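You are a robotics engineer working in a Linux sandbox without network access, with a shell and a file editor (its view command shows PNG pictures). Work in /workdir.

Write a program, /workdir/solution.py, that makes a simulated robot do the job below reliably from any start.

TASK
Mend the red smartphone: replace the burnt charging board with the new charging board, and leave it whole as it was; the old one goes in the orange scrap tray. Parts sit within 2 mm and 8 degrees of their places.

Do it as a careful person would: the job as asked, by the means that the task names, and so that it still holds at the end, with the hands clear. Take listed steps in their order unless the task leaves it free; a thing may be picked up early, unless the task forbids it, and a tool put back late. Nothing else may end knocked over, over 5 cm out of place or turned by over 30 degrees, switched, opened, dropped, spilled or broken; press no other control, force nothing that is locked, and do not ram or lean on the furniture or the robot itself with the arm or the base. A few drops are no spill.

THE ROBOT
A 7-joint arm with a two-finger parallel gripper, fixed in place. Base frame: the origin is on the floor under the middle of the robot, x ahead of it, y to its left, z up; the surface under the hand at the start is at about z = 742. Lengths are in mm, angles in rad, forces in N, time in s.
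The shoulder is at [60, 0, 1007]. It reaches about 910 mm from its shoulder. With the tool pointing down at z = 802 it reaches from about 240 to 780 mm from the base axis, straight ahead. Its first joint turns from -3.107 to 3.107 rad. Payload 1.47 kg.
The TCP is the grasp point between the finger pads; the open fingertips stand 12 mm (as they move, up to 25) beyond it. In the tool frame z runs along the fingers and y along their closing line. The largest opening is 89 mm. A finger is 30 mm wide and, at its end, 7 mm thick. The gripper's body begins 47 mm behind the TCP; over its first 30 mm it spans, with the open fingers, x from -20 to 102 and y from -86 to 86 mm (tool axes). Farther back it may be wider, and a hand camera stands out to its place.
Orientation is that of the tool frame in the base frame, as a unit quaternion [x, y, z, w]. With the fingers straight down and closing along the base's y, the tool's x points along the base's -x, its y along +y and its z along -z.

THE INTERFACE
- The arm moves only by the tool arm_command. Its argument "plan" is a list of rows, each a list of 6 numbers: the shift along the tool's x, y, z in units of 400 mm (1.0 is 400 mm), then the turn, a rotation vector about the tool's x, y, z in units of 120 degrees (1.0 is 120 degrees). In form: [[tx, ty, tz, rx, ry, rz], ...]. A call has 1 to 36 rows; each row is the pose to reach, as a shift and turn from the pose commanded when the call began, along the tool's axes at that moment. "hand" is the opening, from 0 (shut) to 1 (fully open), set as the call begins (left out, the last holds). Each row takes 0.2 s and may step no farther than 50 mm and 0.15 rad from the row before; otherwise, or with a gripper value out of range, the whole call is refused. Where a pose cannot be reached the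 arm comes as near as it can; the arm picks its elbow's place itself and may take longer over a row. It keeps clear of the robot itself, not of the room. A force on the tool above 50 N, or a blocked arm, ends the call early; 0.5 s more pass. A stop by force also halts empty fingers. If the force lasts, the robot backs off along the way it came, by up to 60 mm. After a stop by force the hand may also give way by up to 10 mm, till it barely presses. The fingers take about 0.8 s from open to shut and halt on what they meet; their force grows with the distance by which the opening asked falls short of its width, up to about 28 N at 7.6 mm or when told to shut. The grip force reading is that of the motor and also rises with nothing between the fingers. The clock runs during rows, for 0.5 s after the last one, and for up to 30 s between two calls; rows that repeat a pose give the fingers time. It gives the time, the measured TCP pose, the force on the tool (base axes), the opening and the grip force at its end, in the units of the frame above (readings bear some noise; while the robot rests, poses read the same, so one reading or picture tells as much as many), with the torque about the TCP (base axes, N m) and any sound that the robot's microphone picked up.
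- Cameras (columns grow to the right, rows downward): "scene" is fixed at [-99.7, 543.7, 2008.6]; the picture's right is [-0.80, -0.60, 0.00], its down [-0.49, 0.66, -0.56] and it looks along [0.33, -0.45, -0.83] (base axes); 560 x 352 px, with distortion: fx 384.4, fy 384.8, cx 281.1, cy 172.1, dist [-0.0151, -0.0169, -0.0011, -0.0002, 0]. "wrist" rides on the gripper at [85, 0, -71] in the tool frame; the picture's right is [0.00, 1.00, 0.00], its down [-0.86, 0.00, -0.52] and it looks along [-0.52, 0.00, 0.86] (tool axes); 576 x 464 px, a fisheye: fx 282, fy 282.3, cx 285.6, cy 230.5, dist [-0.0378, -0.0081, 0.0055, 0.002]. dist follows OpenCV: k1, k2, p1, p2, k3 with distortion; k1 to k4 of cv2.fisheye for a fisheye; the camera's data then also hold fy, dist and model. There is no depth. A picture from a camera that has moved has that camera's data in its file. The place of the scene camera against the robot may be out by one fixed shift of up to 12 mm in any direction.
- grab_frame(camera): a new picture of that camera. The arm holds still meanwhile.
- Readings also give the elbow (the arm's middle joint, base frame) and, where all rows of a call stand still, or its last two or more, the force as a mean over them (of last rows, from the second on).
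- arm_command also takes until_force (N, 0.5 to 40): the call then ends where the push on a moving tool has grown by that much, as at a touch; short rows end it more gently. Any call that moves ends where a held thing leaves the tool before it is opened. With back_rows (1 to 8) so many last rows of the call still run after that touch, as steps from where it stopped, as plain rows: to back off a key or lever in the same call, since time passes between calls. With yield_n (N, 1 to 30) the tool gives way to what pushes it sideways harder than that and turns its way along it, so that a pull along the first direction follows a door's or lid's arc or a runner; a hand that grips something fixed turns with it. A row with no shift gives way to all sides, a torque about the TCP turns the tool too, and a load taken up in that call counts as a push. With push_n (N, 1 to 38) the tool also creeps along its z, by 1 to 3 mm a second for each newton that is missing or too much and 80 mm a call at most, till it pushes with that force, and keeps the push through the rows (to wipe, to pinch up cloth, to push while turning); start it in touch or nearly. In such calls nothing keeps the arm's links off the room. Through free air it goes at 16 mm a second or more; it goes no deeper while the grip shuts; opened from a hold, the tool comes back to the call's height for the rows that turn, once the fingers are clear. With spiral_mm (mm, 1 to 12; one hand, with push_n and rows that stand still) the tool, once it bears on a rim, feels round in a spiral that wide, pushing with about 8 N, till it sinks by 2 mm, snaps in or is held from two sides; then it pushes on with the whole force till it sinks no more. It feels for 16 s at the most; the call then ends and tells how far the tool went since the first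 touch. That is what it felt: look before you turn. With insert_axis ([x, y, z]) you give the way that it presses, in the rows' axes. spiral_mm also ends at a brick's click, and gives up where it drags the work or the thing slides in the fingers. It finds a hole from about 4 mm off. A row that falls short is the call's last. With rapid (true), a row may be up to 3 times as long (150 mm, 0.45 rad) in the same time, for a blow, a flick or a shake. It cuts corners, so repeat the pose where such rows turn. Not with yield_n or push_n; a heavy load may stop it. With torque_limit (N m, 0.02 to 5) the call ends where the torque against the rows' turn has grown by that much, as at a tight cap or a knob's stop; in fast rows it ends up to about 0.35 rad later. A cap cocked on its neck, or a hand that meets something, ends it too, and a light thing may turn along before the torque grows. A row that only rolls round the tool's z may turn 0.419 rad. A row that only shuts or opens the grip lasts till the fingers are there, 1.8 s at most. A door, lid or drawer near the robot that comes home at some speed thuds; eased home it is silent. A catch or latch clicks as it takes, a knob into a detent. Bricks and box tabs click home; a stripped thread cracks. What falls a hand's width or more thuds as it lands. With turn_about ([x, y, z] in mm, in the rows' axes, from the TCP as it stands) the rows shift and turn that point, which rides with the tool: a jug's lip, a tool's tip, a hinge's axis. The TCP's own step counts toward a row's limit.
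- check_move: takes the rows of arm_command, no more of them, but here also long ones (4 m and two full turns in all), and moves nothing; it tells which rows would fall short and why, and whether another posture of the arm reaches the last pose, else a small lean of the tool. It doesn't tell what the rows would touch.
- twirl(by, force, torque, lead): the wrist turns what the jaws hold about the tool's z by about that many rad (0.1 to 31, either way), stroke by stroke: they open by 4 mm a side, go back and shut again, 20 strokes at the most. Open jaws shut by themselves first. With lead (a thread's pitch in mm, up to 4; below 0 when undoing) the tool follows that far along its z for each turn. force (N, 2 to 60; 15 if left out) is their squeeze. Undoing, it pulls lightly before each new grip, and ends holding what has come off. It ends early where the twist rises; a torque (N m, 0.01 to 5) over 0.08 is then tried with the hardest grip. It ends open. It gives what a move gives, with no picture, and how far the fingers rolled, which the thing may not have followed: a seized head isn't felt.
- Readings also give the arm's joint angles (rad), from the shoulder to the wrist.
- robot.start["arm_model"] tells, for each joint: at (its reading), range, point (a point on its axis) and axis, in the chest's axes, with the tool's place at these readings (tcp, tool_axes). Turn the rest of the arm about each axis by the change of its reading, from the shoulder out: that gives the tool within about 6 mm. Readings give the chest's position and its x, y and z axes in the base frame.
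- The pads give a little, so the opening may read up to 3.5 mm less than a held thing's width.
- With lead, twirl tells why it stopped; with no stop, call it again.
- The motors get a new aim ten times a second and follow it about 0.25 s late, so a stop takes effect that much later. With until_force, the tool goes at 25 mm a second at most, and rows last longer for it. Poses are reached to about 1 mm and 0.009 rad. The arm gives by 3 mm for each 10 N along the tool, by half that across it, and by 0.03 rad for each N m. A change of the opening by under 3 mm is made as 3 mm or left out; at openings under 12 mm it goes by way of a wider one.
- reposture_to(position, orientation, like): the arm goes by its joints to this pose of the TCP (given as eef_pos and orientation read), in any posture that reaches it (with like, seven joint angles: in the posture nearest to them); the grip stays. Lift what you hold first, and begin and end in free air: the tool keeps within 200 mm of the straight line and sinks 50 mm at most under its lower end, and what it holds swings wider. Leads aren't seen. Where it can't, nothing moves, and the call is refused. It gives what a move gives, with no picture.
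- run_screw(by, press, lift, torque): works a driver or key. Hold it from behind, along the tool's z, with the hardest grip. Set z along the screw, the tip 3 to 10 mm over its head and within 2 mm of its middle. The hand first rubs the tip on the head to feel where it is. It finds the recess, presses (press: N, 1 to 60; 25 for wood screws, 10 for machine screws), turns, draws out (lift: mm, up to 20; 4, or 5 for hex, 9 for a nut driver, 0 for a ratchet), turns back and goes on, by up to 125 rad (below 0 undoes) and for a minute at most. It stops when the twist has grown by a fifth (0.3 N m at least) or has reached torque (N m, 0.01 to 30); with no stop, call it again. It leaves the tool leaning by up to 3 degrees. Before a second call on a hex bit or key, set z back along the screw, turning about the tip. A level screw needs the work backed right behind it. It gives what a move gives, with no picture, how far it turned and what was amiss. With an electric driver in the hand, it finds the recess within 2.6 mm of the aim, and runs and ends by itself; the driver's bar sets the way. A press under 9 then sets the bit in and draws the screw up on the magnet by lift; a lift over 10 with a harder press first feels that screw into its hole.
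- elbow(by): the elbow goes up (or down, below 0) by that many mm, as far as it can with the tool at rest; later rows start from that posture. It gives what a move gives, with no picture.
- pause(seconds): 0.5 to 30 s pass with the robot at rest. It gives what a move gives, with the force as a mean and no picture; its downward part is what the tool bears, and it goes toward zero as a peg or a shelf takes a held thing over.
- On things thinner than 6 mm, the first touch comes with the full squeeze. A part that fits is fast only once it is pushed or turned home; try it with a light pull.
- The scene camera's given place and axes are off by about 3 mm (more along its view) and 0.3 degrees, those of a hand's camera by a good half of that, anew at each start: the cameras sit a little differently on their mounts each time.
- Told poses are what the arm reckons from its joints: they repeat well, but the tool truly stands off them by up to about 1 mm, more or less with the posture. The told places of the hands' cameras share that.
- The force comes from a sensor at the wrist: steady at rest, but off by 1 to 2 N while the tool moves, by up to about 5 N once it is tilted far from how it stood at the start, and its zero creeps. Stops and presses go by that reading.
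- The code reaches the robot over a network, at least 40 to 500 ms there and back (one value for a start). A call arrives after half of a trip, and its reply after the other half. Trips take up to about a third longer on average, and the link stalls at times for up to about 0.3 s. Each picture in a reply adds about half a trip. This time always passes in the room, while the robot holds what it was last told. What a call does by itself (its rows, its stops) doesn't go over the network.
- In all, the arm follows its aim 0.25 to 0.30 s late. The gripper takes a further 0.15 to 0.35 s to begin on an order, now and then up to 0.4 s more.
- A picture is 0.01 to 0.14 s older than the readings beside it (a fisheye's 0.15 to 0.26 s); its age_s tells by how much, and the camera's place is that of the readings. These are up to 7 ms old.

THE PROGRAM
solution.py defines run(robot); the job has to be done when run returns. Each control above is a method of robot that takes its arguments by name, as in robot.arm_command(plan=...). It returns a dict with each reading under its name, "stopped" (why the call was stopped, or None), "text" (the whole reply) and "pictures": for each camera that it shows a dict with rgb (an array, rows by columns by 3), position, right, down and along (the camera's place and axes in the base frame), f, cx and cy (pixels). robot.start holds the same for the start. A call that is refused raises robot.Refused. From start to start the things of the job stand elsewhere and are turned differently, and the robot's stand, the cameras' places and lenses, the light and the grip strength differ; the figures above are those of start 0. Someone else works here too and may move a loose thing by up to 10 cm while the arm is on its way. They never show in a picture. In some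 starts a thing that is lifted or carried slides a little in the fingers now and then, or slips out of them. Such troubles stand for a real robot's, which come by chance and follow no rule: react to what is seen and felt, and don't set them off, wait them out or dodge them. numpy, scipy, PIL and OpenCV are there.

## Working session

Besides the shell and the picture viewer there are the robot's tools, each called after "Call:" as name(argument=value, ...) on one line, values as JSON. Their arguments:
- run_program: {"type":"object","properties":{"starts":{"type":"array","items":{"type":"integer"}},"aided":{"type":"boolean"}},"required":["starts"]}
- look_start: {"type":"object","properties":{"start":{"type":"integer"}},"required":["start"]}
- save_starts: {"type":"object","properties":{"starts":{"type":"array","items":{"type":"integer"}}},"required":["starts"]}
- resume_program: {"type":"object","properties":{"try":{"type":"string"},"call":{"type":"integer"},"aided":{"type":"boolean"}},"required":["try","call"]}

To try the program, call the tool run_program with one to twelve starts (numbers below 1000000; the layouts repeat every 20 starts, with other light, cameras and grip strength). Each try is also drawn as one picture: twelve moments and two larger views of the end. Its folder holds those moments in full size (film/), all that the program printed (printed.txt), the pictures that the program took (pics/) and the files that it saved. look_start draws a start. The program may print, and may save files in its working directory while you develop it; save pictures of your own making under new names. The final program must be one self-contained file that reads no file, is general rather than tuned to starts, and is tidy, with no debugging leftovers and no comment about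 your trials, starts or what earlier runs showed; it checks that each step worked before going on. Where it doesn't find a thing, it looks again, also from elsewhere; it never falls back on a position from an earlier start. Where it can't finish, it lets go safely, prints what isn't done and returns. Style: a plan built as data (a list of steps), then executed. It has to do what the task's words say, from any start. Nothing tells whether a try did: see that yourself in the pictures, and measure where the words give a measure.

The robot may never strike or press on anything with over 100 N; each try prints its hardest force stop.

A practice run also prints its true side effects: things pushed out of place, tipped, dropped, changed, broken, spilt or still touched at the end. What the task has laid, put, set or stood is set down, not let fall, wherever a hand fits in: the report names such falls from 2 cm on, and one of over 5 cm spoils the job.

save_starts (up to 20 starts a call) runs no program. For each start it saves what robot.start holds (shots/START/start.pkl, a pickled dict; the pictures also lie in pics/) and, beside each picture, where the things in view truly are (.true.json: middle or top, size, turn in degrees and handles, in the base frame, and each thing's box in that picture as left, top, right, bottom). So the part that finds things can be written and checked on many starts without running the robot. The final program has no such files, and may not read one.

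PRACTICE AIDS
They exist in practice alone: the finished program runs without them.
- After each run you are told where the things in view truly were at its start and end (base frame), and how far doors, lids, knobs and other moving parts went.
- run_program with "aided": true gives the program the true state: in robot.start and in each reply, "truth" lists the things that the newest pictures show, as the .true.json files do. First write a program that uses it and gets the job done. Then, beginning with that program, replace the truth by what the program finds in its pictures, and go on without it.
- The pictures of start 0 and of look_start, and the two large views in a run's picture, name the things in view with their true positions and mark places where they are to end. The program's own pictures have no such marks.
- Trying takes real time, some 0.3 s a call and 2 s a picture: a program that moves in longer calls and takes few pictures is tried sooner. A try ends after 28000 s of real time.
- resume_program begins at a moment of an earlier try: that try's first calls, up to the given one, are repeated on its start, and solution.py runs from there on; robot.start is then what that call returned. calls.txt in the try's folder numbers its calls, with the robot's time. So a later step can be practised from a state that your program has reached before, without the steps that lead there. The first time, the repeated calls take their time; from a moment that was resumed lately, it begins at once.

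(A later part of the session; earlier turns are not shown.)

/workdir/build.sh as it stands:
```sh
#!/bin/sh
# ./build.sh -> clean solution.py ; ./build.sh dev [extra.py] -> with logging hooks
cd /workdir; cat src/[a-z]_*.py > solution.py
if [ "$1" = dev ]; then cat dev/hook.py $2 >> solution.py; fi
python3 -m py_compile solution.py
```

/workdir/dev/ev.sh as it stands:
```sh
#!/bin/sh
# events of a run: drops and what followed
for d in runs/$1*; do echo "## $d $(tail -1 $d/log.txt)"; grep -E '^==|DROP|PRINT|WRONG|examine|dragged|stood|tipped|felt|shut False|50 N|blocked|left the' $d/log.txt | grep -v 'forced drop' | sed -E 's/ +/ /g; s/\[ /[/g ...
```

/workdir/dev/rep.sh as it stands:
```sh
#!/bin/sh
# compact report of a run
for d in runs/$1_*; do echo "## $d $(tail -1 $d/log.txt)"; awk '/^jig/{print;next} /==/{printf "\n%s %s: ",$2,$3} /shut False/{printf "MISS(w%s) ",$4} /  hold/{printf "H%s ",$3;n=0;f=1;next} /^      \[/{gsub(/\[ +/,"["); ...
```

```bash
cd /workdir && for k in 123 137 138; do echo "=== $k"; dev/ev.sh 034_start$k | cut -c1-420; done
```

```text
=== 123
## runs/034_start123 end calls 588 t 1417.2 cpu 553

 ex11 92 [69 77 0] [73 -118 6 -31 8] T [74 -118 2] -32 0
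 ex13 95 [72 76 0] [73 -118 6 -32 9] T [74 -118 2] -32 0
== bottom cover lay_aside DROP
 ex23 0 [12 5 -1] [-93 -153 57 -103 94] T [-45 -9 28] -1 5
 ex25 0 [12 14 -1] [-91 -153 64 -111 90] T [-45 -9 28] -1 5
 ex27 72 [64 28 20] [-45 -13 32 -177 160] T [-45 -9 28] -1 5 WRONG [-44 -14 35 -177 160] f33:70 f64:3 shut False w 45 off [0 -1 37 -175 0 4] F [0 -0 0] z 35.28> the fingers missed it.
 ex31 0 [11 5 0] [-93 -153 56 -104 94] T [-46 -7 28] 0 5
 ex33 0 [13 11 0] [-93 -153 59 -112 89] T [-46 -7 28] 0 5
 ex35 127 [114 43 26] [-46 -6 29 0 5] T [-46 -7 28] 0 5 f64:8
== speaker lay_aside DROP f19:-4
== burnt board scrap DROP
 ex51 121 [106 47 70] [-37 -88 6 11 173] T [-37 -88 5] 12 174 f59:-16
 ex56 139 [117 75 78] [-106 -123 6 177 180] T [-107 -123 6] -2 180
== new board refit
 ex60 91 [68 77 -9] [73 -118 5 -32 8] T [74 -118 2] -32 0
 ex62 90 [68 74 -4] [73 -118 6 -32 9] T [74 -118 2] -32 0
 ex64 0 [36 -11 -1] [-11 109 2 1 180] T [74 -118 2] -32 0 f59:-21 DROP
 ex68 116 [97 62 74] [1 -54 8 65 7] T [0 -54 7] 66 16 f59:-25> anew. f55:-22
== speaker refit DROP
 ex79 137 [112 84 98] [-22 4 25 154 179] T [-23 5 25] -26 180 f23:21 f28:12 shut False w 10 off [-10 0 50 -123 123 -6] F [0 0 3] z 27.49> the fingers missed it.
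 ex82 140 [115 86 94] [-22 4 25 -26 179] T [-23 5 25] -26 180 f23:26 f28:12 ! call 372 [] 50 N> the arm was stopped by something in its way.
 ex85 140 [114 85 85] [-23 4 26 154 176] T [-26 0 32] -26 126 WRONG [-23 4 27 154 176] f23:12 shut False w 5 off [-10 0 50 -0 171 -0] F [0 0 3] z 27.97> the fingers missed it.
 ex89 130 [105 82 102] [-26 6 25 154 178] T [-27 6 25] -26 180 f23:27 f28:10 shut False w 10 off [-9 -1 51 -122 122 -5] F [-0 0 2] z 27.49> the fingers missed it.
 ex92 129 [104 83 85] [-26 4 25 154 177] T [-27 6 28] -26 166 f23:30 f28:14 shut False w 10 off [-9 -1 51 -122 122 -5] F [0 1 2] z 27.45> the fingers missed it.
 ex95 131 [106 81 99] [-25 5 25 154 177] T [-26 6 25] -26 180 f23:35 f28:23 f23:32 f28:19 f23:35 f28:22 f0:2 dragged [-45 -2]> noroom. ! call 472 [] 50 N> the arm was stopped by something in
 ex98 121 [97 81 73] [-26 4 26 -24 169] T [-26 6 25] -26 180 f28:22 shut False w 10 off [-8 -5 50 -124 -125 -19] F [0 0 2] z 28.05> the fingers missed it.
 ex101 131 [106 84 85] [-25 3 26 -23 179] T [-26 4 25] -23 180 f23:24 f28:6 shut False w 9 off [-8 -0 50 123 123 7] F [0 0 3] z 27.9> the fingers missed it.
 ex104 137 [111 86 94] [-24 5 26 157 178] T [-25 5 25] -23 180 f23:24 f28:9 shut False w 10 off [-9 0 50 -123 124 -7] F [0 0 3] z 28.33> the fingers missed it.
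 ex107 134 [108 84 100] [-24 5 26 157 176] T [-24 6 25] -22 180 f23:15 shut False w 6 off [-9 0 50 -0 171 0] F [0 0 4] z 28.07> the fingers missed it.
 ex110 128 [103 82 85] [-26 7 26 158 177] T [-27 7 25] -22 180 f23:30 f23:28 f28:15 shut False w 9 off [-9 -0 51 -123 122 -6] F [0 0 2] z 28.02> the fingers missed it.
 ex113 133 [109 81 87] [-26 9 26 159 176] T [-26 9 27] -21 172 f23:32 f23:32 f28:9 shut False w 10 off [-8 1 50 -124 124 -10] F [0 0 3] z 28.18> the fingers missed it.PRINT Stopped since the

=== 137
## runs/034_start137 end calls 262 t 714.4 cpu 233

 ex11 91 [66 84 -18] [41 -153 2 -9 0] T [41 -154 2] -9 0
== battery cover lay_aside DROP
 ex18 140 [118 73 112] [-76 24 18 -132 28] T [-78 24 19] -133 31 f68:92 shut False w 52 off [-0 12 -2 12 1 0] F [2 -2 5] z 15.42> the fingers missed it.
 ex21 140 [118 75 121] [-77 23 18 -132 29] T [-78 24 19] -133 31 f68:95 shut False w 52 off [0 13 -1 13 0 0] F [1 -2 5] z 15.39> the fingers missed it.
 ex24 141 [119 74 125] [-77 22 18 -132 27] T [-78 24 19] -132 31 f68:92 shut False w 52 off [1 12 -2 12 -0 0] F [2 -3 6] z 15.16> the fingers missed it.
 ex27 143 [120 75 117] [-76 23 18 -132 29] T [-78 24 19] -132 31 f68:101 shut False w 52 off [0 13 -1 14 0 0] F [2 -3 6] z 15.26> the fingers missed it.
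 ex30 138 [115 74 119] [-76 24 19 -131 30] T [-77 24 19] -132 31 f0:2 dragged [-90 38]> noroom.
 ex33 141 [118 74 112] [-76 24 19 -131 30] T [-77 24 19] -132 31 f68:101 shut False w 52 off [0 13 -1 14 1 0] F [1 -3 6] z 15.78> the fingers missed it.
 ex36 139 [116 75 122] [-76 23 18 -131 29] T [-77 24 19] -132 31 f68:96 shut False w 52 off [0 13 -1 13 0 0] F [2 -3 7] z 15.33> the fingers missed it.
 ex39 140 [118 74 125] [-77 22 18 -131 29] T [-77 24 19] -131 31 f68:100 shut False w 52 off [0 13 -1 13 -1 0] F [2 -3 6] z 15.43> the fingers missed it.
 ex42 140 [118 75 121] [-76 23 18 -130 29] T [-77 24 19] -131 31 f68:101 shut False w 52 off [0 13 -1 14 1 0] F [2 -2 6] z 15.44> the fingers missed it.
 ex45 141 [118 75 121] [-76 24 18 -130 30] T [-77 24 19] -131 31 f0:1 dragged [-90 38]> noroom.
 ex48 142 [119 74 118] [-75 24 19 -129 30] T [-77 24 19] -131 31 f0:3 dragged [-89 38]> noroom.
 ex51 142 [119 75 123] [-75 23 18 -129 29] T [-77 24 19] -130 31 f68:100 shut False w 52 off [1 13 -1 13 0 0] F [2 -2 6] z 15.27> the fingers missed it.
 ex54 143 [120 75 126] [-76 23 18 -130 29] T [-77 24 19] -130 31 f68:101 shut False w 52 off [0 13 -1 13 0 0] F [2 -3 7] z 15.26> the fingers missed it.PRINT Stopped since the battery cover 

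=== 138
## runs/034_start138 end calls 649 t 1803.8 cpu 683

 ex11 90 [64 86 -13] [59 -138 2 -23 0] T [60 -139 2] -23 0
 ex13 91 [65 85 -14] [59 -138 2 -23 0] T [60 -139 2] -23 0
== battery cover lay_aside DROP
 ex20 156 [133 77 144] [-79 15 20 -92 31] T [-79 15 19] -92 31 f0:-9 dragged [-98 15]> noroom.
 ex23 154 [131 77 143] [-77 16 19 -91 31] T [-78 16 19] -91 31 f0:-11 dragged [-97 16]> noroom.
 ex26 154 [131 78 143] [-76 15 19 -91 31] T [-76 15 19] -91 31 f0:0 dragged [-95 15]> noroom.
 ex29 154 [131 76 141] [-76 15 20 -91 31] T [-76 15 19] -91 31 f0:-9 dragged [-96 15]> noroom.
 ex32 157 [134 78 141] [-75 15 18 -90 31] T [-76 15 19] -90 31 f0:6 dragged [-95 15]> noroom.
 ex35 155 [131 77 144] [-75 15 19 -90 31] T [-76 15 19] -90 31 f0:-1 dragged [-95 15]> noroom.
 ex38 16 [14 6 51] [-84 22 93 -59 123] T [-154 42 4] -86 0
 ex40 18 [16 8 54] [-84 -1 89 -52 51] T [-154 42 4] -86 0
 ex42 18 [15 9 55] [-83 0 88 -54 52] T [-154 42 4] -86 0
 ex44 16 [12 13 60] [-91 10 79 42 110] T [-154 42 4] -86 0 WRONG None
 ex47 144 [118 87 74] [-153 42 6 -86 3] T [-154 42 4] -86 0 f68:-29
== bottom cover lay_aside DROP
 ex54 180 [156 79 144] [-98 -11 2 2 0] T [-99 -12 2] 2 0 f59:57 f64:-18
== battery lay_aside DROP
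 ex61 183 [158 84 150] [-122 72 2 -0 0] T [-128 73 2] 0 0 f55:-22 ! call 253 [] left the> it slipped out of the fingers.
 ex65 174 [152 75 143] [-48 77 2 -105 0] T [-48 82 2] -105 0 f55:-24
== speaker lay_aside ! call 290 ['heard: pop'] left the> it slipped out of the fingers. f23:30 f23:32 f28:27 f23:10 shut False w 4 off [6 0 -0 0 -7 0] F [0 -0 2] z 25> the fingers missed it.
 ex74 46 [27 65 -6] [-52 124 1 -0 0] T [-43 -4 27] 19 3
 ex76 106 [85 69 32] [-43 -3 27 17 4] T [-43 -4 27] 19 3 f28:26 f23:14 shut False w 5 off [-3 -0 -0 -0 -6 0] F [-0 0 3] z 25.67> the fingers missed it.
 ex79 47 [27 66 -8] [-52 124 1 -1 0] T [-48 -6 27] 20 3
 ex81 0 [59 28 10] [-38 -7 1 26 0] T [-48 -6 27] 20 3
 ex83 0 [58 26 10] [-39 -4 1 23 0] T [-48 -6 27] 20 3 WRONG None
 ex86 0 [63 6 -20] [-47 -14 1 -158 0] T [-48 -6 27] 20 3 f19:259 f23:275 f23:275 f23:275 f28:282 f28:277 f28:267 f0:252 f0:249 f0:252 f0:242 dragged [-47 -14]> noroom.
 ex90 46 [26 65 -4] [-53 124 1 0 0] T [-43 3 29] -133 171
 ex92 102 [99 9 61] [-42 2 29 -133 15] T [-43 3 29] -133 171 WRONG [-43 3 27 -133 15] f23:35 shut False w 5 off [-9 -0 -1 12 0 179] F [0 -0 2] z 27.87> the fingers missed it.
 ex96 44 [26 61 -10] [-52 124 1 0 0] T [-46 -1 28] -131 172
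 ex98 100 [97 7 60] [-45 -0 29 -129 18] T [-46 -1 28] -131 172 WRONG [-45 -0 28 -129 18] f23:46 f23:7 ! call 494 [] left the> it slipped out of the fingers.
 ex104 186 [158 93 125] [-48 78 1 -176 180] T [-49 79 2] 3 180 f23:0
 ex108 176 [149 91 81] [117 -122 1 90 180] T [118 -122 2] 90 180 stood tipped> wrongway.
 ex111 0 [28 39 4] [-57 124 1 -89 0] T [142 -122 9] 89 90
 ex113 77 [65 42 41] [142 -121 9 151 90] T [142 -122 9] 89 90 f23:0
 ex117 43 [24 62 -9] [-52 125 1 -0 0] T [116 -122 9] 63 90
 ex119 79 [60 62 0] [115 -122 9 1 89] T [116 -122 9] 63 90
 ex121 0 [67 39 7] [66 -124 1 -21 180] T [116 -122 9] 63 90 tipped> wrongway.
 ex124 44 [24 66 -7] [-52 125 1 -0 0] T [116 -122 9] 63 90
 ex126 79 [60 61 -1] [115 -122 9 -158 89] T [116 -122 9] 63 90
 ex128 0 [70 37 5] [66 -124 1 157 180] T [116 -122 9] 63 90 f23:0> there is no free place on the mat.> there is no free place on the mat.> there is no free place on the mat.> there is no fre
 ex132 0 [26 46 0] [-57 125 11 -86 83] T [-39 72 9] -169 90
 ex134 103 [84 63 35] [-38 71 10 109 90] T [-39 72 9] -169 90
```

```bash
cd /workdir && mkdir -p bak/src034 && cp src/*.py bak/src034/ && ./build.sh dev && wc -l solution.py
```

```text
1588 solution.py
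```

Call:
run_program(starts=[46,47,49,50,51,52,53,54,56,57,58,59], aided=true)

```text
start 46: the program ran to its end; ended at 446 s after 295 calls; force stops 0; side effects: none; picture: runs/035_start46/film.png
truly, at the start (base frame, mm): new charging board middle [496.0, 310.0, 744.0], turned -127.0 degrees; battery cover middle [570.0, 450.0, 769.0], turned -90.0 degrees; orange scrap tray top [434.0, 506.0, 746.0], turned 100.0 degrees; scrap tray middle [434.0, 506.0, 752.0], turned 100.0 degrees; red plug middle [400.0, 194.0, 748.0], turned 0.0 degrees; yellow plug middle [448.0, 194.0, 748.0], turned 0.0 degrees
truly, at the end (base frame, mm): battery cover middle [570.0, 450.0, 769.0], turned -90.0 degrees; burnt charging board middle [433.0, 505.0, 748.0], turned -80.0 degrees; orange scrap tray top [434.0, 506.0, 746.0], turned 100.0 degrees; scrap tray middle [434.0, 506.0, 752.0], turned 100.0 degrees; yellow plug middle [448.0, 194.0, 748.0], turned 0.0 degrees; red plug middle [400.0, 194.0, 748.0], turned 0.0 degrees; black plug middle [496.0, 194.0, 748.0], turned 0.0 degrees; white plug middle [544.0, 192.0, 746.0], turned 0.0 degrees; leaflet middle [871.0, 485.0, 873.0], turned -84.0 degrees
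The phone is whole again with the new charging board, and the burnt one lies in the scrap tray.

start 47: the program ran to its end; ended at 442 s after 285 calls; force stops 0; side effects: none; picture: runs/035_start47/film.png
truly, at the start (base frame, mm): new charging board middle [663.0, 246.0, 744.0], turned -105.0 degrees; battery cover middle [620.0, 400.0, 769.0], turned -90.0 degrees; orange scrap tray top [554.0, 269.0, 746.0], turned -99.0 degrees; red plug middle [450.0, 144.0, 748.0], turned 0.0 degrees; yellow plug middle [498.0, 144.0, 748.0], turned 0.0 degrees
truly, at the end (base frame, mm): battery cover middle [620.0, 400.0, 769.0], turned -90.0 degrees; burnt charging board middle [553.0, 270.0, 748.0], turned -99.0 degrees; orange scrap tray top [554.0, 269.0, 746.0], turned -99.0 degrees; scrap tray middle [554.0, 269.0, 752.0], turned -99.0 degrees; black plug middle [546.0, 144.0, 748.0], turned 0.0 degrees; white plug middle [594.0, 142.0, 746.0], turned 0.0 degrees; yellow plug middle [498.0, 144.0, 748.0], turned 0.0 degrees; red plug middle [450.0, 144.0, 748.0], turned 0.0 degrees; leaflet middle [889.0, 557.0, 873.0], turned -87.0 degrees
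The phone is whole again with the new charging board, and the burnt one lies in the scrap tray.

start 49: the program ran to its end; ended at 479 s after 274 calls; force stops 0; side effects: none; picture: runs/035_start49/film.png
truly, at the start (base frame, mm): new charging board middle [549.0, 173.0, 744.0], turned -85.0 degrees; battery cover middle [570.0, 350.0, 769.0], turned -90.0 degrees; orange scrap tray top [675.0, 228.0, 746.0], turned 2.0 degrees; red plug middle [400.0, 94.0, 748.0], turned 0.0 degrees; yellow plug middle [448.0, 94.0, 748.0], turned 0.0 degrees; black plug middle [496.0, 94.0, 748.0], turned 0.0 degrees; white plug middle [544.0, 92.0, 746.0], turned 0.0 degrees
truly, at the end (base frame, mm): battery cover middle [570.0, 350.0, 769.0], turned -90.0 degrees; burnt charging board middle [666.0, 227.0, 748.0], turned -178.0 degrees; orange scrap tray top [675.0, 228.0, 746.0], turned 2.0 degrees; scrap tray middle [675.0, 228.0, 752.0], turned 2.0 degrees; white plug middle [544.0, 92.0, 746.0], turned 0.0 degrees; black plug middle [496.0, 94.0, 748.0], turned 0.0 degrees; leaflet middle [885.0, 361.0, 873.0], turned -93.0 degrees; yellow plug middle [448.0, 94.0, 748.0], turned 0.0 degrees; red plug middle [400.0, 94.0, 748.0], turned 0.0 degrees; wiring chart middle [926.0, -120.0, 873.0], turned -90.0 degrees
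The phone is whole again with the new charging board, and the burnt one lies in the scrap tray.

start 50: the program ran to its end; ended at 554 s after 291 calls; force stops 0; side effects: none; picture: runs/035_start50/film.png
truly, at the start (base frame, mm): new charging board middle [541.0, 282.0, 744.0], turned -85.0 degrees; battery cover middle [470.0, 400.0, 769.0], turned -90.0 degrees; orange scrap tray top [365.0, 282.0, 746.0], turned -90.0 degrees; scrap tray middle [365.0, 282.0, 752.0], turned -90.0 degrees; red plug middle [300.0, 144.0, 748.0], turned 0.0 degrees; yellow plug middle [348.0, 144.0, 748.0], turned 0.0 degrees
truly, at the end (base frame, mm): battery cover middle [470.0, 400.0, 769.0], turned -90.0 degrees; burnt charging board middle [344.0, 260.0, 748.0], turned -89.0 degrees; orange scrap tray top [365.0, 282.0, 746.0], turned -90.0 degrees; scrap tray middle [365.0, 282.0, 752.0], turned -90.0 degrees; yellow plug middle [348.0, 144.0, 748.0], turned 0.0 degrees; red plug middle [300.0, 144.0, 748.0], turned 0.0 degrees; black plug middle [396.0, 144.0, 748.0], turned 0.0 degrees; white plug middle [444.0, 142.0, 746.0], turned 0.0 degrees
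The phone is whole again with the new charging board, and the burnt one lies in the scrap tray.

start 51: the program ran to its end; ended at 840 s after 354 calls; force stops 0; side effects: none; picture: runs/035_start51/film.png
truly, at the start (base frame, mm): new charging board middle [468.0, 189.0, 744.0], turned -84.0 degrees; battery cover middle [470.0, 300.0, 769.0], turned -90.0 degrees; orange scrap tray top [365.0, 182.0, 746.0], turned -90.0 degrees; white plug middle [444.0, 42.0, 746.0], turned 0.0 degrees; black plug middle [396.0, 44.0, 748.0], turned 0.0 degrees; yellow plug middle [348.0, 44.0, 748.0], turned 0.0 degrees; red plug middle [300.0, 44.0, 748.0], turned 0.0 degrees; scrap tray middle [365.0, 182.0, 752.0], turned -90.0 degrees; leaflet middle [746.0, 325.0, 873.0], turned -95.0 degrees; wiring chart middle [826.0, -170.0, 873.0], turned -90.0 degrees
truly, at the end (base frame, mm): battery cover middle [470.0, 300.0, 769.0], turned -90.0 degrees; burnt charging board middle [365.0, 181.0, 748.0], turned -90.0 degrees; orange scrap tray top [365.0, 182.0, 746.0], turned -90.0 degrees; scrap tray middle [365.0, 182.0, 752.0], turned -90.0 degrees; black plug middle [396.0, 44.0, 748.0], turned 0.0 degrees; yellow plug middle [348.0, 44.0, 748.0], turned 0.0 degrees; white plug middle [444.0, 42.0, 746.0], turned 0.0 degrees; red plug middle [300.0, 44.0, 748.0], turned 0.0 degrees; leaflet middle [746.0, 325.0, 873.0], turned -95.0 degrees
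The new board: the fingers missed it.
The new board: the fingers missed it.
The new board: the fingers missed it.
The phone is whole again with the new charging board, and the burnt one lies in the scrap tray.

start 52: the program ran to its end; ended at 464 s after 290 calls; force stops 0; side effects: none; picture: runs/035_start52/film.png
truly, at the start (base frame, mm): new charging board middle [551.0, 340.0, 744.0], turned -114.0 degrees; battery cover middle [570.0, 450.0, 769.0], turned -90.0 degrees; orange scrap tray top [465.0, 332.0, 746.0], turned -90.0 degrees; red plug middle [400.0, 194.0, 748.0], turned 0.0 degrees; scrap tray middle [465.0, 332.0, 752.0], turned -90.0 degrees; yellow plug middle [448.0, 194.0, 748.0], turned 0.0 degrees
truly, at the end (base frame, mm): battery cover middle [570.0, 450.0, 769.0], turned -90.0 degrees; burnt charging board middle [464.0, 332.0, 748.0], turned -90.0 degrees; orange scrap tray top [465.0, 332.0, 746.0], turned -90.0 degrees; scrap tray middle [465.0, 332.0, 752.0], turned -90.0 degrees; black plug middle [496.0, 194.0, 748.0], turned 0.0 degrees; yellow plug middle [448.0, 194.0, 748.0], turned 0.0 degrees; red plug middle [400.0, 194.0, 748.0], turned 0.0 degrees; white plug middle [544.0, 192.0, 746.0], turned 0.0 degrees; leaflet middle [872.0, 465.0, 873.0], turned -100.0 degrees
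The phone is whole again with the new charging board, and the burnt one lies in the scrap tray.

start 53: the program ran to its end; ended at 558 s after 326 calls; force stops 0; side effects: none; picture: runs/035_start53/film.png
truly, at the start (base frame, mm): new charging board middle [631.0, 216.0, 744.0], turned -89.0 degrees; battery cover middle [570.0, 350.0, 769.0], turned -90.0 degrees; orange scrap tray top [479.0, 254.0, 746.0], turned 140.0 degrees; scrap tray middle [479.0, 254.0, 752.0], turned 140.0 degrees; yellow plug middle [448.0, 94.0, 748.0], turned 0.0 degrees; black plug middle [496.0, 94.0, 748.0], turned 0.0 degrees; red plug middle [400.0, 94.0, 748.0], turned 0.0 degrees; white plug middle [544.0, 92.0, 746.0], turned 0.0 degrees; leaflet middle [841.0, 431.0, 873.0], turned -88.0 degrees
truly, at the end (base frame, mm): battery cover middle [570.0, 350.0, 769.0], turned -90.0 degrees; burnt charging board middle [477.0, 254.0, 748.0], turned 140.0 degrees; orange scrap tray top [479.0, 254.0, 746.0], turned 140.0 degrees; scrap tray middle [479.0, 254.0, 752.0], turned 140.0 degrees; yellow plug middle [448.0, 94.0, 748.0], turned 0.0 degrees; black plug middle [496.0, 94.0, 748.0], turned 0.0 degrees; red plug middle [400.0, 94.0, 748.0], turned 0.0 degrees; white plug middle [544.0, 92.0, 746.0], turned 0.0 degrees; leaflet middle [841.0, 431.0, 873.0], turned -88.0 degrees
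The new board: it has to be taken anew.
The phone is whole again with the new charging board, and the burnt one lies in the scrap tray.

start 54: the program ran to its end; ended at 785 s after 412 calls; force stops 0; side effects: none; picture: runs/035_start54/film.png
truly, at the start (base frame, mm): new charging board middle [568.0, 138.0, 744.0], turned -96.0 degrees; battery cover middle [570.0, 300.0, 769.0], turned -90.0 degrees; orange scrap tray top [461.0, 203.0, 746.0], turned 161.0 degrees; yellow plug middle [448.0, 44.0, 748.0], turned 0.0 degrees; black plug middle [496.0, 44.0, 748.0], turned 0.0 degrees; red plug middle [400.0, 44.0, 748.0], turned 0.0 degrees; white plug middle [544.0, 42.0, 746.0], turned 0.0 degrees; scrap tray middle [461.0, 203.0, 752.0], turned 161.0 degrees
truly, at the end (base frame, mm): battery cover middle [570.0, 300.0, 769.0], turned -90.0 degrees; burnt charging board middle [460.0, 203.0, 748.0], turned 161.0 degrees; orange scrap tray top [461.0, 203.0, 746.0], turned 161.0 degrees; scrap tray middle [461.0, 203.0, 752.0], turned 161.0 degrees; yellow plug middle [448.0, 44.0, 748.0], turned 0.0 degrees; black plug middle [496.0, 44.0, 748.0], turned 0.0 degrees; red plug middle [400.0, 44.0, 748.0], turned 0.0 degrees; white plug middle [544.0, 42.0, 746.0], turned 0.0 degrees; leaflet middle [858.0, 367.0, 873.0], turned -96.0 degrees
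The new board: it has to be taken anew.
The new board: it has to be taken anew.
The battery: it slipped out of the fingers.
The phone is whole again with the new charging board, and the burnt one lies in the scrap tray.

start 56: the program ran to its end; ended at 533 s after 308 calls; force stops 0; side effects: none; picture: runs/035_start56/film.png
truly, at the start (base frame, mm): new charging board middle [518.0, 271.0, 744.0], turned -55.0 degrees; battery cover middle [570.0, 400.0, 769.0], turned -90.0 degrees; orange scrap tray top [434.0, 433.0, 746.0], turned 87.0 degrees; yellow plug middle [448.0, 144.0, 748.0], turned 0.0 degrees; black plug middle [496.0, 144.0, 748.0], turned 0.0 degrees; red plug middle [400.0, 144.0, 748.0], turned 0.0 degrees; white plug middle [544.0, 142.0, 746.0], turned 0.0 degrees
truly, at the end (base frame, mm): battery cover middle [570.0, 400.0, 769.0], turned -90.0 degrees; burnt charging board middle [433.0, 431.0, 748.0], turned -86.0 degrees; orange scrap tray top [434.0, 433.0, 746.0], turned 87.0 degrees; scrap tray middle [434.0, 433.0, 752.0], turned 87.0 degrees; yellow plug middle [448.0, 144.0, 748.0], turned 0.0 degrees; red plug middle [400.0, 144.0, 748.0], turned 0.0 degrees; black plug middle [496.0, 144.0, 748.0], turned 0.0 degrees; white plug middle [544.0, 142.0, 746.0], turned 0.0 degrees; leaflet middle [883.0, 396.0, 873.0], turned -81.0 degrees
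The battery: it slipped out of the fingers.
The burnt board: it slipped out of the fingers.
The phone is whole again with the new charging board, and the burnt one lies in the scrap tray.

start 57: the program ran to its end; ended at 412 s after 281 calls; force stops 0; side effects: none; picture: runs/035_start57/film.png
truly, at the start (base frame, mm): new charging board middle [561.0, 146.0, 744.0], turned -99.0 degrees; battery cover middle [520.0, 300.0, 769.0], turned -90.0 degrees; orange scrap tray top [419.0, 191.0, 746.0], turned -80.0 degrees; black plug middle [446.0, 44.0, 748.0], turned 0.0 degrees; white plug middle [494.0, 42.0, 746.0], turned 0.0 degrees; yellow plug middle [398.0, 44.0, 748.0], turned 0.0 degrees; red plug middle [350.0, 44.0, 748.0], turned 0.0 degrees; scrap tray middle [419.0, 191.0, 752.0], turned -80.0 degrees
truly, at the end (base frame, mm): battery cover middle [520.0, 300.0, 769.0], turned -90.0 degrees; burnt charging board middle [418.0, 190.0, 748.0], turned -81.0 degrees; orange scrap tray top [419.0, 191.0, 746.0], turned -80.0 degrees; scrap tray middle [419.0, 191.0, 752.0], turned -80.0 degrees; black plug middle [446.0, 44.0, 748.0], turned 0.0 degrees; yellow plug middle [398.0, 44.0, 748.0], turned 0.0 degrees; white plug middle [494.0, 42.0, 746.0], turned 0.0 degrees; red plug middle [350.0, 44.0, 748.0], turned 0.0 degrees; leaflet middle [831.0, 307.0, 873.0], turned -99.0 degrees
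The phone is whole again with the new charging board, and the burnt one lies in the scrap tray.

start 58: the program ran to its end; ended at 500 s after 285 calls; force stops 0; side effects: none; picture: runs/035_start58/film.png
truly, at the start (base frame, mm): new charging board middle [530.0, 311.0, 744.0], turned -113.0 degrees; battery cover middle [470.0, 450.0, 769.0], turned -90.0 degrees; orange scrap tray top [365.0, 332.0, 746.0], turned -90.0 degrees; white plug middle [444.0, 192.0, 746.0], turned 0.0 degrees; black plug middle [396.0, 194.0, 748.0], turned 0.0 degrees; yellow plug middle [348.0, 194.0, 748.0], turned 0.0 degrees; red plug middle [300.0, 194.0, 748.0], turned 0.0 degrees; scrap tray middle [365.0, 332.0, 752.0], turned -90.0 degrees
truly, at the end (base frame, mm): battery cover middle [470.0, 450.0, 769.0], turned -90.0 degrees; burnt charging board middle [364.0, 334.0, 748.0], turned -90.0 degrees; orange scrap tray top [365.0, 332.0, 746.0], turned -90.0 degrees; scrap tray middle [365.0, 332.0, 752.0], turned -90.0 degrees; black plug middle [396.0, 194.0, 748.0], turned 0.0 degrees; yellow plug middle [348.0, 194.0, 748.0], turned 0.0 degrees; red plug middle [300.0, 194.0, 748.0], turned 0.0 degrees; white plug middle [444.0, 192.0, 746.0], turned 0.0 degrees; leaflet middle [728.0, 584.0, 873.0], turned -89.0 degrees
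The phone is whole again with the new charging board, and the burnt one lies in the scrap tray.

start 59: the program ran to its end; ended at 1566 s after 720 calls; force stops 0; side effects: none; picture: runs/035_start59/film.png
truly, at the start (base frame, mm): new charging board middle [586.0, 201.0, 750.0], turned -122.0 degrees; battery cover middle [570.0, 350.0, 769.0], turned -90.0 degrees; orange scrap tray top [440.0, 401.0, 746.0], turned 64.0 degrees; scrap tray middle [440.0, 401.0, 752.0], turned 64.0 degrees; red plug middle [400.0, 94.0, 748.0], turned 0.0 degrees; yellow plug middle [448.0, 94.0, 748.0], turned 0.0 degrees; black plug middle [496.0, 94.0, 748.0], turned 0.0 degrees; white plug middle [544.0, 92.0, 746.0], turned 0.0 degrees
truly, at the end (base frame, mm): new charging board middle [521.0, 350.0, 768.0], turned -90.0 degrees; used battery middle [603.0, 278.0, 744.0], turned -84.0 degrees; ringer speaker middle [520.0, 343.0, 769.0], turned -90.0 degrees; bottom cover middle [560.0, 424.0, 744.0], turned 0.0 degrees; battery cover middle [490.0, 251.0, 746.0], turned -90.0 degrees; burnt charging board middle [438.0, 401.0, 748.0], turned -116.0 degrees; orange scrap tray top [440.0, 401.0, 746.0], turned 64.0 degrees; white plug middle [544.0, 92.0, 746.0], turned 0.0 degrees; scrap tray middle [440.0, 401.0, 752.0], turned 64.0 degrees; black plug middle [496.0, 94.0, 748.0], turned 0.0 degrees; leaflet middle [848.0, 395.0, 873.0], turned -97.0 degrees; yellow plug middle [448.0, 94.0, 748.0], turned 0.0 degrees; red plug middle [400.0, 94.0, 748.0], turned 0.0 degrees
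The new board: it has to be taken anew.
The speaker: it slipped out of the fingers.
The battery: it slipped out of the fingers.
The battery: the fingers missed it.
The battery: the fingers missed it.
The battery: the fingers missed it.
The battery: the fingers missed it.
The battery: the fingers missed it.
The battery: the fingers had no room round it.
The battery: the fingers missed it.
The battery: the fingers missed it.
The battery: the fingers missed it.
The battery: the fingers missed it.
The battery: the fingers missed it.
The battery: the fingers had no room round it.
The battery: the fingers missed it.
Stopped, since the battery could not be moved. Not done: put in: battery; put in: bottom cover; put in: battery cover; throw out: burnt board.
```

```bash
cd /workdir && dev/rep.sh 035 | cut -c1-260
```

```text
## runs/035_start46 end calls 295 t 446.1 cpu 47
jig [569.86 449.87 741.94] -0.16 mount [ 0.37  1.39  2.2   0.33 -0.14 -0.04]
ex ex 
new board: H-0.14 [-0.25 0.09 0.44] sunk=T/1 lat=F F2 
speaker refit: H-0.19 [0.35 0.39 0.96] sunk=T/1 lat=T F9 
battery refit: H0.47 [0.77 -0.09 0.47] sunk=T/1 lat=F F2 
bottom cover: H-0.34 [0.02 -0.1 1.32] sunk=T/1 lat=T F16 
battery cover: H-0.25 [0. 0.13 1.63] sunk=T/1 lat=T F22 
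burnt board: <phone is whole again with the new charging board> 

## runs/035_start47 end calls 285 t 441.7 cpu 37
jig [620.28 398.99 742.2 ] -0.03 mount [ 0.82  1.06  3.81  0.18 -0.28  0.02]
ex 
new board: H0.37 [-0.38 0.18 1.02] sunk=T/2 lat=F F3 
speaker refit: H-0.17 [0.42 0.18 0.58] sunk=T/1 lat=T F7 
battery refit: H-0.81 [-0.49 0.1 0.41] sunk=T/1 lat=F F2 
bottom cover: H1.43 [0.79 -0.02 1.39] sunk=T/1 lat=T F11 
battery cover: H-0.58 [0.25 0.21 1.39] sunk=T/1 lat=T F21 
burnt board: <phone is whole again with the new charging board> 

## runs/035_start49 end calls 274 t 479.3 cpu 37
jig [569.82 350.   741.26] -0.15 mount [-0.25  0.45 -4.36  0.05  0.07 -0.35]
ex 
new board: H0.07 [0.53 0.38 1.81] sunk=T/3 lat=F F4 
speaker refit: H0.24 [0.29 0.05 0.66] sunk=T/1 lat=T F8 
battery refit: H-0.36 [-0.03 0.08 0.41] sunk=T/1 lat=F F2 
bottom cover: H-0.0 [-0.12 0.08 1.37] sunk=T/1 lat=T F13 
battery cover: H-0.27 [0.27 0.2 1.8 sunk=T/1 lat=T F15 
burnt board: <phone is whole again with the new charging board> 

## runs/035_start50 end calls 291 t 553.8 cpu 69
jig [469.58 400.83 742.8 ] 0.16 mount [ 0.6   0.46  1.27  0.13 -0.09  0.  ]
ex ex 
new board: H-0.45 [-0.45 -0.19 0.01] sunk=T/1 lat=F F3 
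speaker refit: H0.07 [0.21 0.27 0.44] sunk=T/1 lat=T F14 
battery refit: H-0.32 [0. 0.1 0.27] sunk=T/1 lat=F F2 
bottom cover: H0.14 [0.73 0.2 1.07] sunk=T/1 lat=T F11 
battery cover: H-0.29 [-0.1 0.28 1.6 sunk=T/1 lat=T F13 
burnt board: ex <phone is whole again with the new charging board> 

## runs/035_start51 end calls 354 t 840.2 cpu 187
jig [469.63 299.97 742.18] -0.13 mount [ 2.12  2.12  2.3   0.   -0.26  0.  ]
ex 
new board: ex ex MISS(w41.5) <new board: the fingers missed it.> ex ex ex ex ex MISS(w41.5) <new board: the fingers missed it.> ex MISS(w42.8) <new board: the fingers missed it.> ex H-0.21 [0.38 0.12 1.44] sunk=T/3 lat=F F5 
speaker refit: H-0.43 [0.58 0.58 0.66] sunk=T/1 lat=T F10 
battery refit: H-1.06 [-0.15 0.21 -0.08] sunk=T/1 lat=F F3 
bottom cover: H0.37 [0.56 0.63 1.12] sunk=T/1 lat=T F12 
battery cover: H-0.55 [0.46 0.03 1.47] sunk=T/1 lat=T F24 
burnt board: <phone is whole again with the new charging board> 

## runs/035_start52 end calls 290 t 463.5 cpu 47
jig [569.63 448.74 740.79] -0.25 mount [-1.23 -0.75 -1.02 -0.16  0.17 -0.02]
ex ex 
new board: H0.46 [0.02 0.05 0.41] sunk=T/1 lat=F F2 
speaker refit: H-0.08 [0.18 0.49 0.99] sunk=T/1 lat=T F8 
battery refit: H0.26 [0.51 0.63 -0.05] sunk=T/1 lat=F F2 
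bottom cover: H1.4 [0.68 -0.04 1.02] sunk=T/1 lat=T F9 
battery cover: H-0.22 [0.12 0.77 1.58] sunk=T/1 lat=T F15 
burnt board: <phone is whole again with the new charging board> 

## runs/035_start53 end calls 326 t 557.8 cpu 49
jig [570.07 350.19 742.21] 0.28 mount [ 0.5  -0.24 -0.73  0.24  0.06 -0.25]
ex ex 
new board: <new board: it has to be taken anew.> H-0.01 [-0.35 -0.35 0.6 sunk=T/1 lat=F F2 
speaker refit: H-0.01 [0.41 0.07 0.65] sunk=T/1 lat=T F10 
battery refit: H0.1 [0.51 -0.25 0.5 sunk=T/1 lat=F F2 
bottom cover: H-0.04 [0.27 0.34 1.31] sunk=T/1 lat=T F11 
battery cover: H-0.36 [0.15 -0.19 1.65] sunk=T/1 lat=T F16 
burnt board: <phone is whole again with the new charging board> 

## runs/035_start54 end calls 412 t 784.5 cpu 151
jig [570.21 299.23 741.91] -0.11 mount [ 0.47 -0.48 -1.35  0.14  0.07 -0.01]
ex ex ex ex 
new board: <new board: it has to be taken anew.> H-0.25 [0.67 -0.22 1.47] sunk=F/7 <new board: it has to be taken anew.> H-0.4 [-0.15 0.18 0.55] sunk=T/1 lat=F F5 
speaker refit: ex H-0.61 [-0.2 0.18 0.45] sunk=T/1 lat=T F6 
battery refit: <battery: it slipped out of the fingers.> ex H-0.33 [-0.18 -0.14 -0.03] sunk=T/1 lat=F F1 
bottom cover: H-0.06 [0.12 0.28 1.2 sunk=T/1 lat=T F8 
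battery cover: H-0.19 [0.7 0.47 1.32] sunk=T/1 lat=T F24 
burnt board: <phone is whole again with the new charging board> 

## runs/035_start56 end calls 308 t 533.2 cpu 99
jig [569.83 399.72 742.09] -0.12 mount [ 0.76  2.2  -0.78  0.26 -0.08  0.11]
ex ex 
battery lay_aside: <battery: it slipped out of the fingers.> ex 
burnt board: <burnt board: it slipped out of the fingers.> 
new board: H1.05 [0.89 0.67 1.51] sunk=T/3 lat=F F3 
speaker refit: ex H-1.46 [-0.02 0.11 0.09] sunk=T/1 lat=F F8 
battery refit: H0.28 [0.45 -0.14 0.34] sunk=T/1 lat=F F3 
bottom cover: H-0.66 [0.54 0.38 0.75] sunk=T/1 lat=T F10 
battery cover: H-0.59 [0.04 0.18 1.32] sunk=T/1 lat=T F16 
burnt board: <phone is whole again with the new charging board> 

## runs/035_start57 end calls 281 t 411.8 cpu 37
jig [520.57 300.32 742.61] -0.13 mount [ 2.84  0.97  1.26  0.01 -0.02 -0.08]
ex 
new board: H-0.17 [-0.32 -0.03 -0.09] sunk=T/1 lat=F F3 
speaker refit: H-0.62 [0.34 -0.23 0.22] sunk=T/1 lat=F F4 
battery refit: H-0.33 [-0.13 -0.04 -0.08] sunk=T/1 lat=F F1 
bottom cover: H-0.06 [0.35 0.57 0.89] sunk=T/1 lat=T F9 
battery cover: H-0.7 [0.73 0.48 1.63] sunk=T/1 lat=T F13 
burnt board: <phone is whole again with the new charging board> 

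## runs/035_start58 end calls 285 t 500.2 cpu 37
jig [468.42 449.71 739.74] 0.12 mount [-1.23  2.02 -0.64 -0.08  0.38 -0.02]
ex 
new board: H-0.16 [-0.61 0.39 0.32] sunk=T/1 lat=F F4 
speaker refit: H0.22 [0.17 0.28 0.9 sunk=T/1 lat=T F10 
battery refit: H0.09 [0.21 -0.39 0. sunk=T/1 lat=F F1 
bottom cover: H1.39 [0.63 -0.01 1.3 sunk=T/1 lat=T F10 
battery cover: H0.14 [0.26 0.29 1.58] sunk=T/1 lat=T F13 
burnt board: <phone is whole again with the new charging board> 

## runs/035_start59 end calls 720 t 1566.2 cpu 279
jig [569.93 350.13 742.13] -0.16 mount [ 0.63  0.55 -1.05 -0.06 -0.05  0.1 ]
ex ex 
new board: ex ex <new board: it has to be taken anew.> H0.0 [0.51 0.63 1.65] sunk=T/3 lat=F F4 
speaker refit: <speaker: it slipped out of the fingers.> ex H-0.56 [0.38 0.17 0.79] sunk=T/1 lat=T F11 
battery refit: <battery: it slipped out of the fingers.> ex MISS(w48.6) <battery: the fingers missed it.> ex MISS(w48.6) <battery: the fingers missed it.> ex MISS(w48.3) <battery: the fingers missed it.> ex MISS(w48.6) <battery: the fingers missed it.> ex MISS
```

```bash
cd /workdir && for k in 50 51 53 54 56 59; do dev/ev.sh 035_start$k | cut -c1-260; done
```

```text
## runs/035_start50 end calls 291 t 553.8 cpu 69

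 ex11 93 [67 84 -14] [70 -118 2 4 0] T [71 -119 1] 5 0
 ex13 91 [66 84 -15] [70 -118 2 4 0] T [71 -119 1] 5 0
== burnt board scrap
 ex57 151 [129 73 102] [-125 -140 6 0 0] T [-126 -141 5] 1 0OK

## runs/035_start51 end calls 354 t 840.2 cpu 187

 ex11 83 [65 62 -3] [-1 -111 5 6 6] T [-2 -111 2] 6 0
== new board refit
 ex33 84 [65 61 -1] [-1 -111 6 6 3] T [-2 -111 2] 6 0
 ex35 0 [63 -6 3] [-68 131 2 -179 180] T [-2 -111 2] 6 0 f59:5 shut False w 41 off [0 -0 -1 0 -2 0] F [-1 -2 4] z 3.54> the fingers missed it.
 ex38 0 [71 56 8] [-0 -112 5 5 2] T [-1 -113 2] 5 0
 ex40 0 [65 -6 4] [-68 132 2 0 180] T [-1 -113 2] 5 0
 ex43 0 [74 58 8] [-0 -112 6 5 2] T [-1 -113 2] 5 0
 ex46 90 [72 60 6] [-0 -112 5 5 3] T [-1 -113 2] 5 0
 ex48 0 [66 -5 3] [-68 131 2 -179 180] T [-1 -113 2] 5 0 f59:10 shut False w 41 off [-1 -1 -2 0 1 0] F [-0 -2 4] z 3.09> the fingers missed it.
 ex51 111 [93 57 50] [-0 -115 6 5 6] T [-1 -116 2] 5 0 f59:-22 shut False w 42 off [-2 -6 1 1 5 0] F [-1 -6 6] z 3.69> the fingers missed it.
 ex54 113 [95 60 64] [0 -128 2 3 0] T [0 -128 2] 4 0 f55:-22
== burnt board scrapOK

## runs/035_start53 end calls 326 t 557.8 cpu 49

 ex11 85 [60 83 -19] [60 -135 2 0 0] T [61 -134 2] 1 0
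 ex13 87 [62 83 -20] [60 -135 2 1 0] T [61 -134 2] 1 0
== new board refit> anew. f55:-22
== burnt board scrapOK

## runs/035_start54 end calls 412 t 784.5 cpu 151

 ex11 0 [54 5 -5] [10 -165 2 -3 0] T [-2 -161 2] -6 0
 ex14 0 [56 5 -8] [17 -165 2 -4 0] T [-2 -161 2] -6 0
 ex18 0 [53 5 -7] [16 -165 2 -4 0] T [-2 -161 2] -6 0
 ex21 79 [56 75 -15] [-1 -162 2 -6 0] T [-2 -161 2] -6 0
== new board refit> anew. f55:-23> anew. f55:-24
== speaker refit
 ex55 157 [128 93 80] [14 -92 1 -1 0] T [14 -91 2] -1 0 f19:-4
== battery refit ! call 309 [] left the> it slipped out of the fingers.
 ex63 176 [150 86 65] [78 -104 2 -6 0] T [74 -103 2] -6 0 f55:-22
== burnt board scrapOK

## runs/035_start56 end calls 308 t 533.2 cpu 99

 ex11 88 [62 85 -7] [-51 -129 2 35 0] T [-52 -129 2] 35 0
 ex13 87 [61 85 -7] [-51 -129 2 35 0] T [-52 -129 2] 35 0
== battery lay_aside ! call 87 [] left the> it slipped out of the fingers.
 ex26 176 [150 85 113] [62 -91 2 -6 0] T [58 -92 2] -6 0 f55:-25
== burnt board scrap ! call 152 [] left the> it slipped out of the fingers.
== speaker refit
 ex44 149 [121 92 51] [-68 -154 1 -1 0] T [-69 -154 2] -2 0 f19:-7
== burnt board scrapOK

## runs/035_start59 end calls 720 t 1566.2 cpu 279

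 ex11 0 [65 55 -11] [17 -149 2 -35 0] T [16 -149 8] -32 13
 ex14 87 [67 67 -5] [15 -149 12 -32 15] T [16 -149 8] -32 13
== new board refit
 ex36 89 [68 70 -4] [16 -149 11 -33 16] T [16 -149 8] -32 13
 ex38 0 [48 -11 -5] [-5 -94 2 0 180] T [16 -149 8] -32 13 f59:-23> anew. f55:-22
== speaker refit ! call 218 [] left the> it slipped out of the fingers.
 ex49 160 [132 94 84] [28 -69 1 -27 0] T [27 -69 2] -28 0 f19:-4
== battery refit ! call 271 [] left the> it slipped out of the fingers.
 ex58 165 [143 71 118] [46 -65 7 16 11] T [42 -67 7] 17 8 f66:15 shut False w 48 off [-1 3 1 8 -8 89] F [0 -0 1] z 5.3> the fingers missed it.
 ex62 173 [148 80 119] [43 -73 2 11 0] T [39 -75 2] 12 0 f55:56 f59:64 f59:63 f66:-6 ! call 322 [] left the shut False w 48 off [-2 0 -3 -0 0 89] F [-0 -1 6] z 0> the fingers missed it.
 ex67 172 [148 79 115] [38 -74 2 10 0] T [34 -76 2] 11 0 f55:60 f59:63 f59:63 f59:128 f66:-4 ! call 361 [] left the shut False w 48 off [-2 0 -3 -0 0 89] F [-0 -0 7] z 0> the fingers missed 
 ex72 175 [152 79 122] [32 -75 2 10 0] T [27 -76 2] 11 0 f55:58 f59:64 f59:66 f66:-1 ! call 395 [] left the shut False w 48 off [-3 0 -3 -0 0 89] F [-0 -0 7] z 0> the fingers missed it.
 ex77 173 [150 75 121] [25 -76 2 9 0] T [21 -77 2] 10 0 f55:58 f59:63 f59:63 f66:-5 shut False w 46 off [-3 0 -5 -0 0 90] F [0 -1 7] z 0> the fingers missed it. f55:57 f59:62 f59:60 f59:60 f
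 ex86 173 [149 80 126] [36 -77 2 7 0] T [32 -78 2] 8 0 f55:53 f59:63 f59:64 f66:0 shut False w 47 off [-2 0 -4 -0 0 89] F [-0 -1 8] z 0> the fingers missed it. f55:55 f59:63 f59:64 f66:-5 sh
 ex93 176 [152 81 122] [27 -77 2 7 0] T [22 -78 2] 8 0 f55:49 f59:63 f59:64 f66:-3 ! call 607 [] left the shut False w 41 off [-2 1 -4 -0 -0 89] F [-0 -1 8] z 0> the fingers missed it. f55:5
 ex102 176 [151 80 124] [41 -71 2 5 0] T [37 -72 2] 6 0 f55:57 f59:139 f59:138 f66:-5 ! call 718 [] left the shut False w 48 off [-2 0 -3 0 0 89] F [-0 -1 8] z 0> the fingers missed it.PRINT
```

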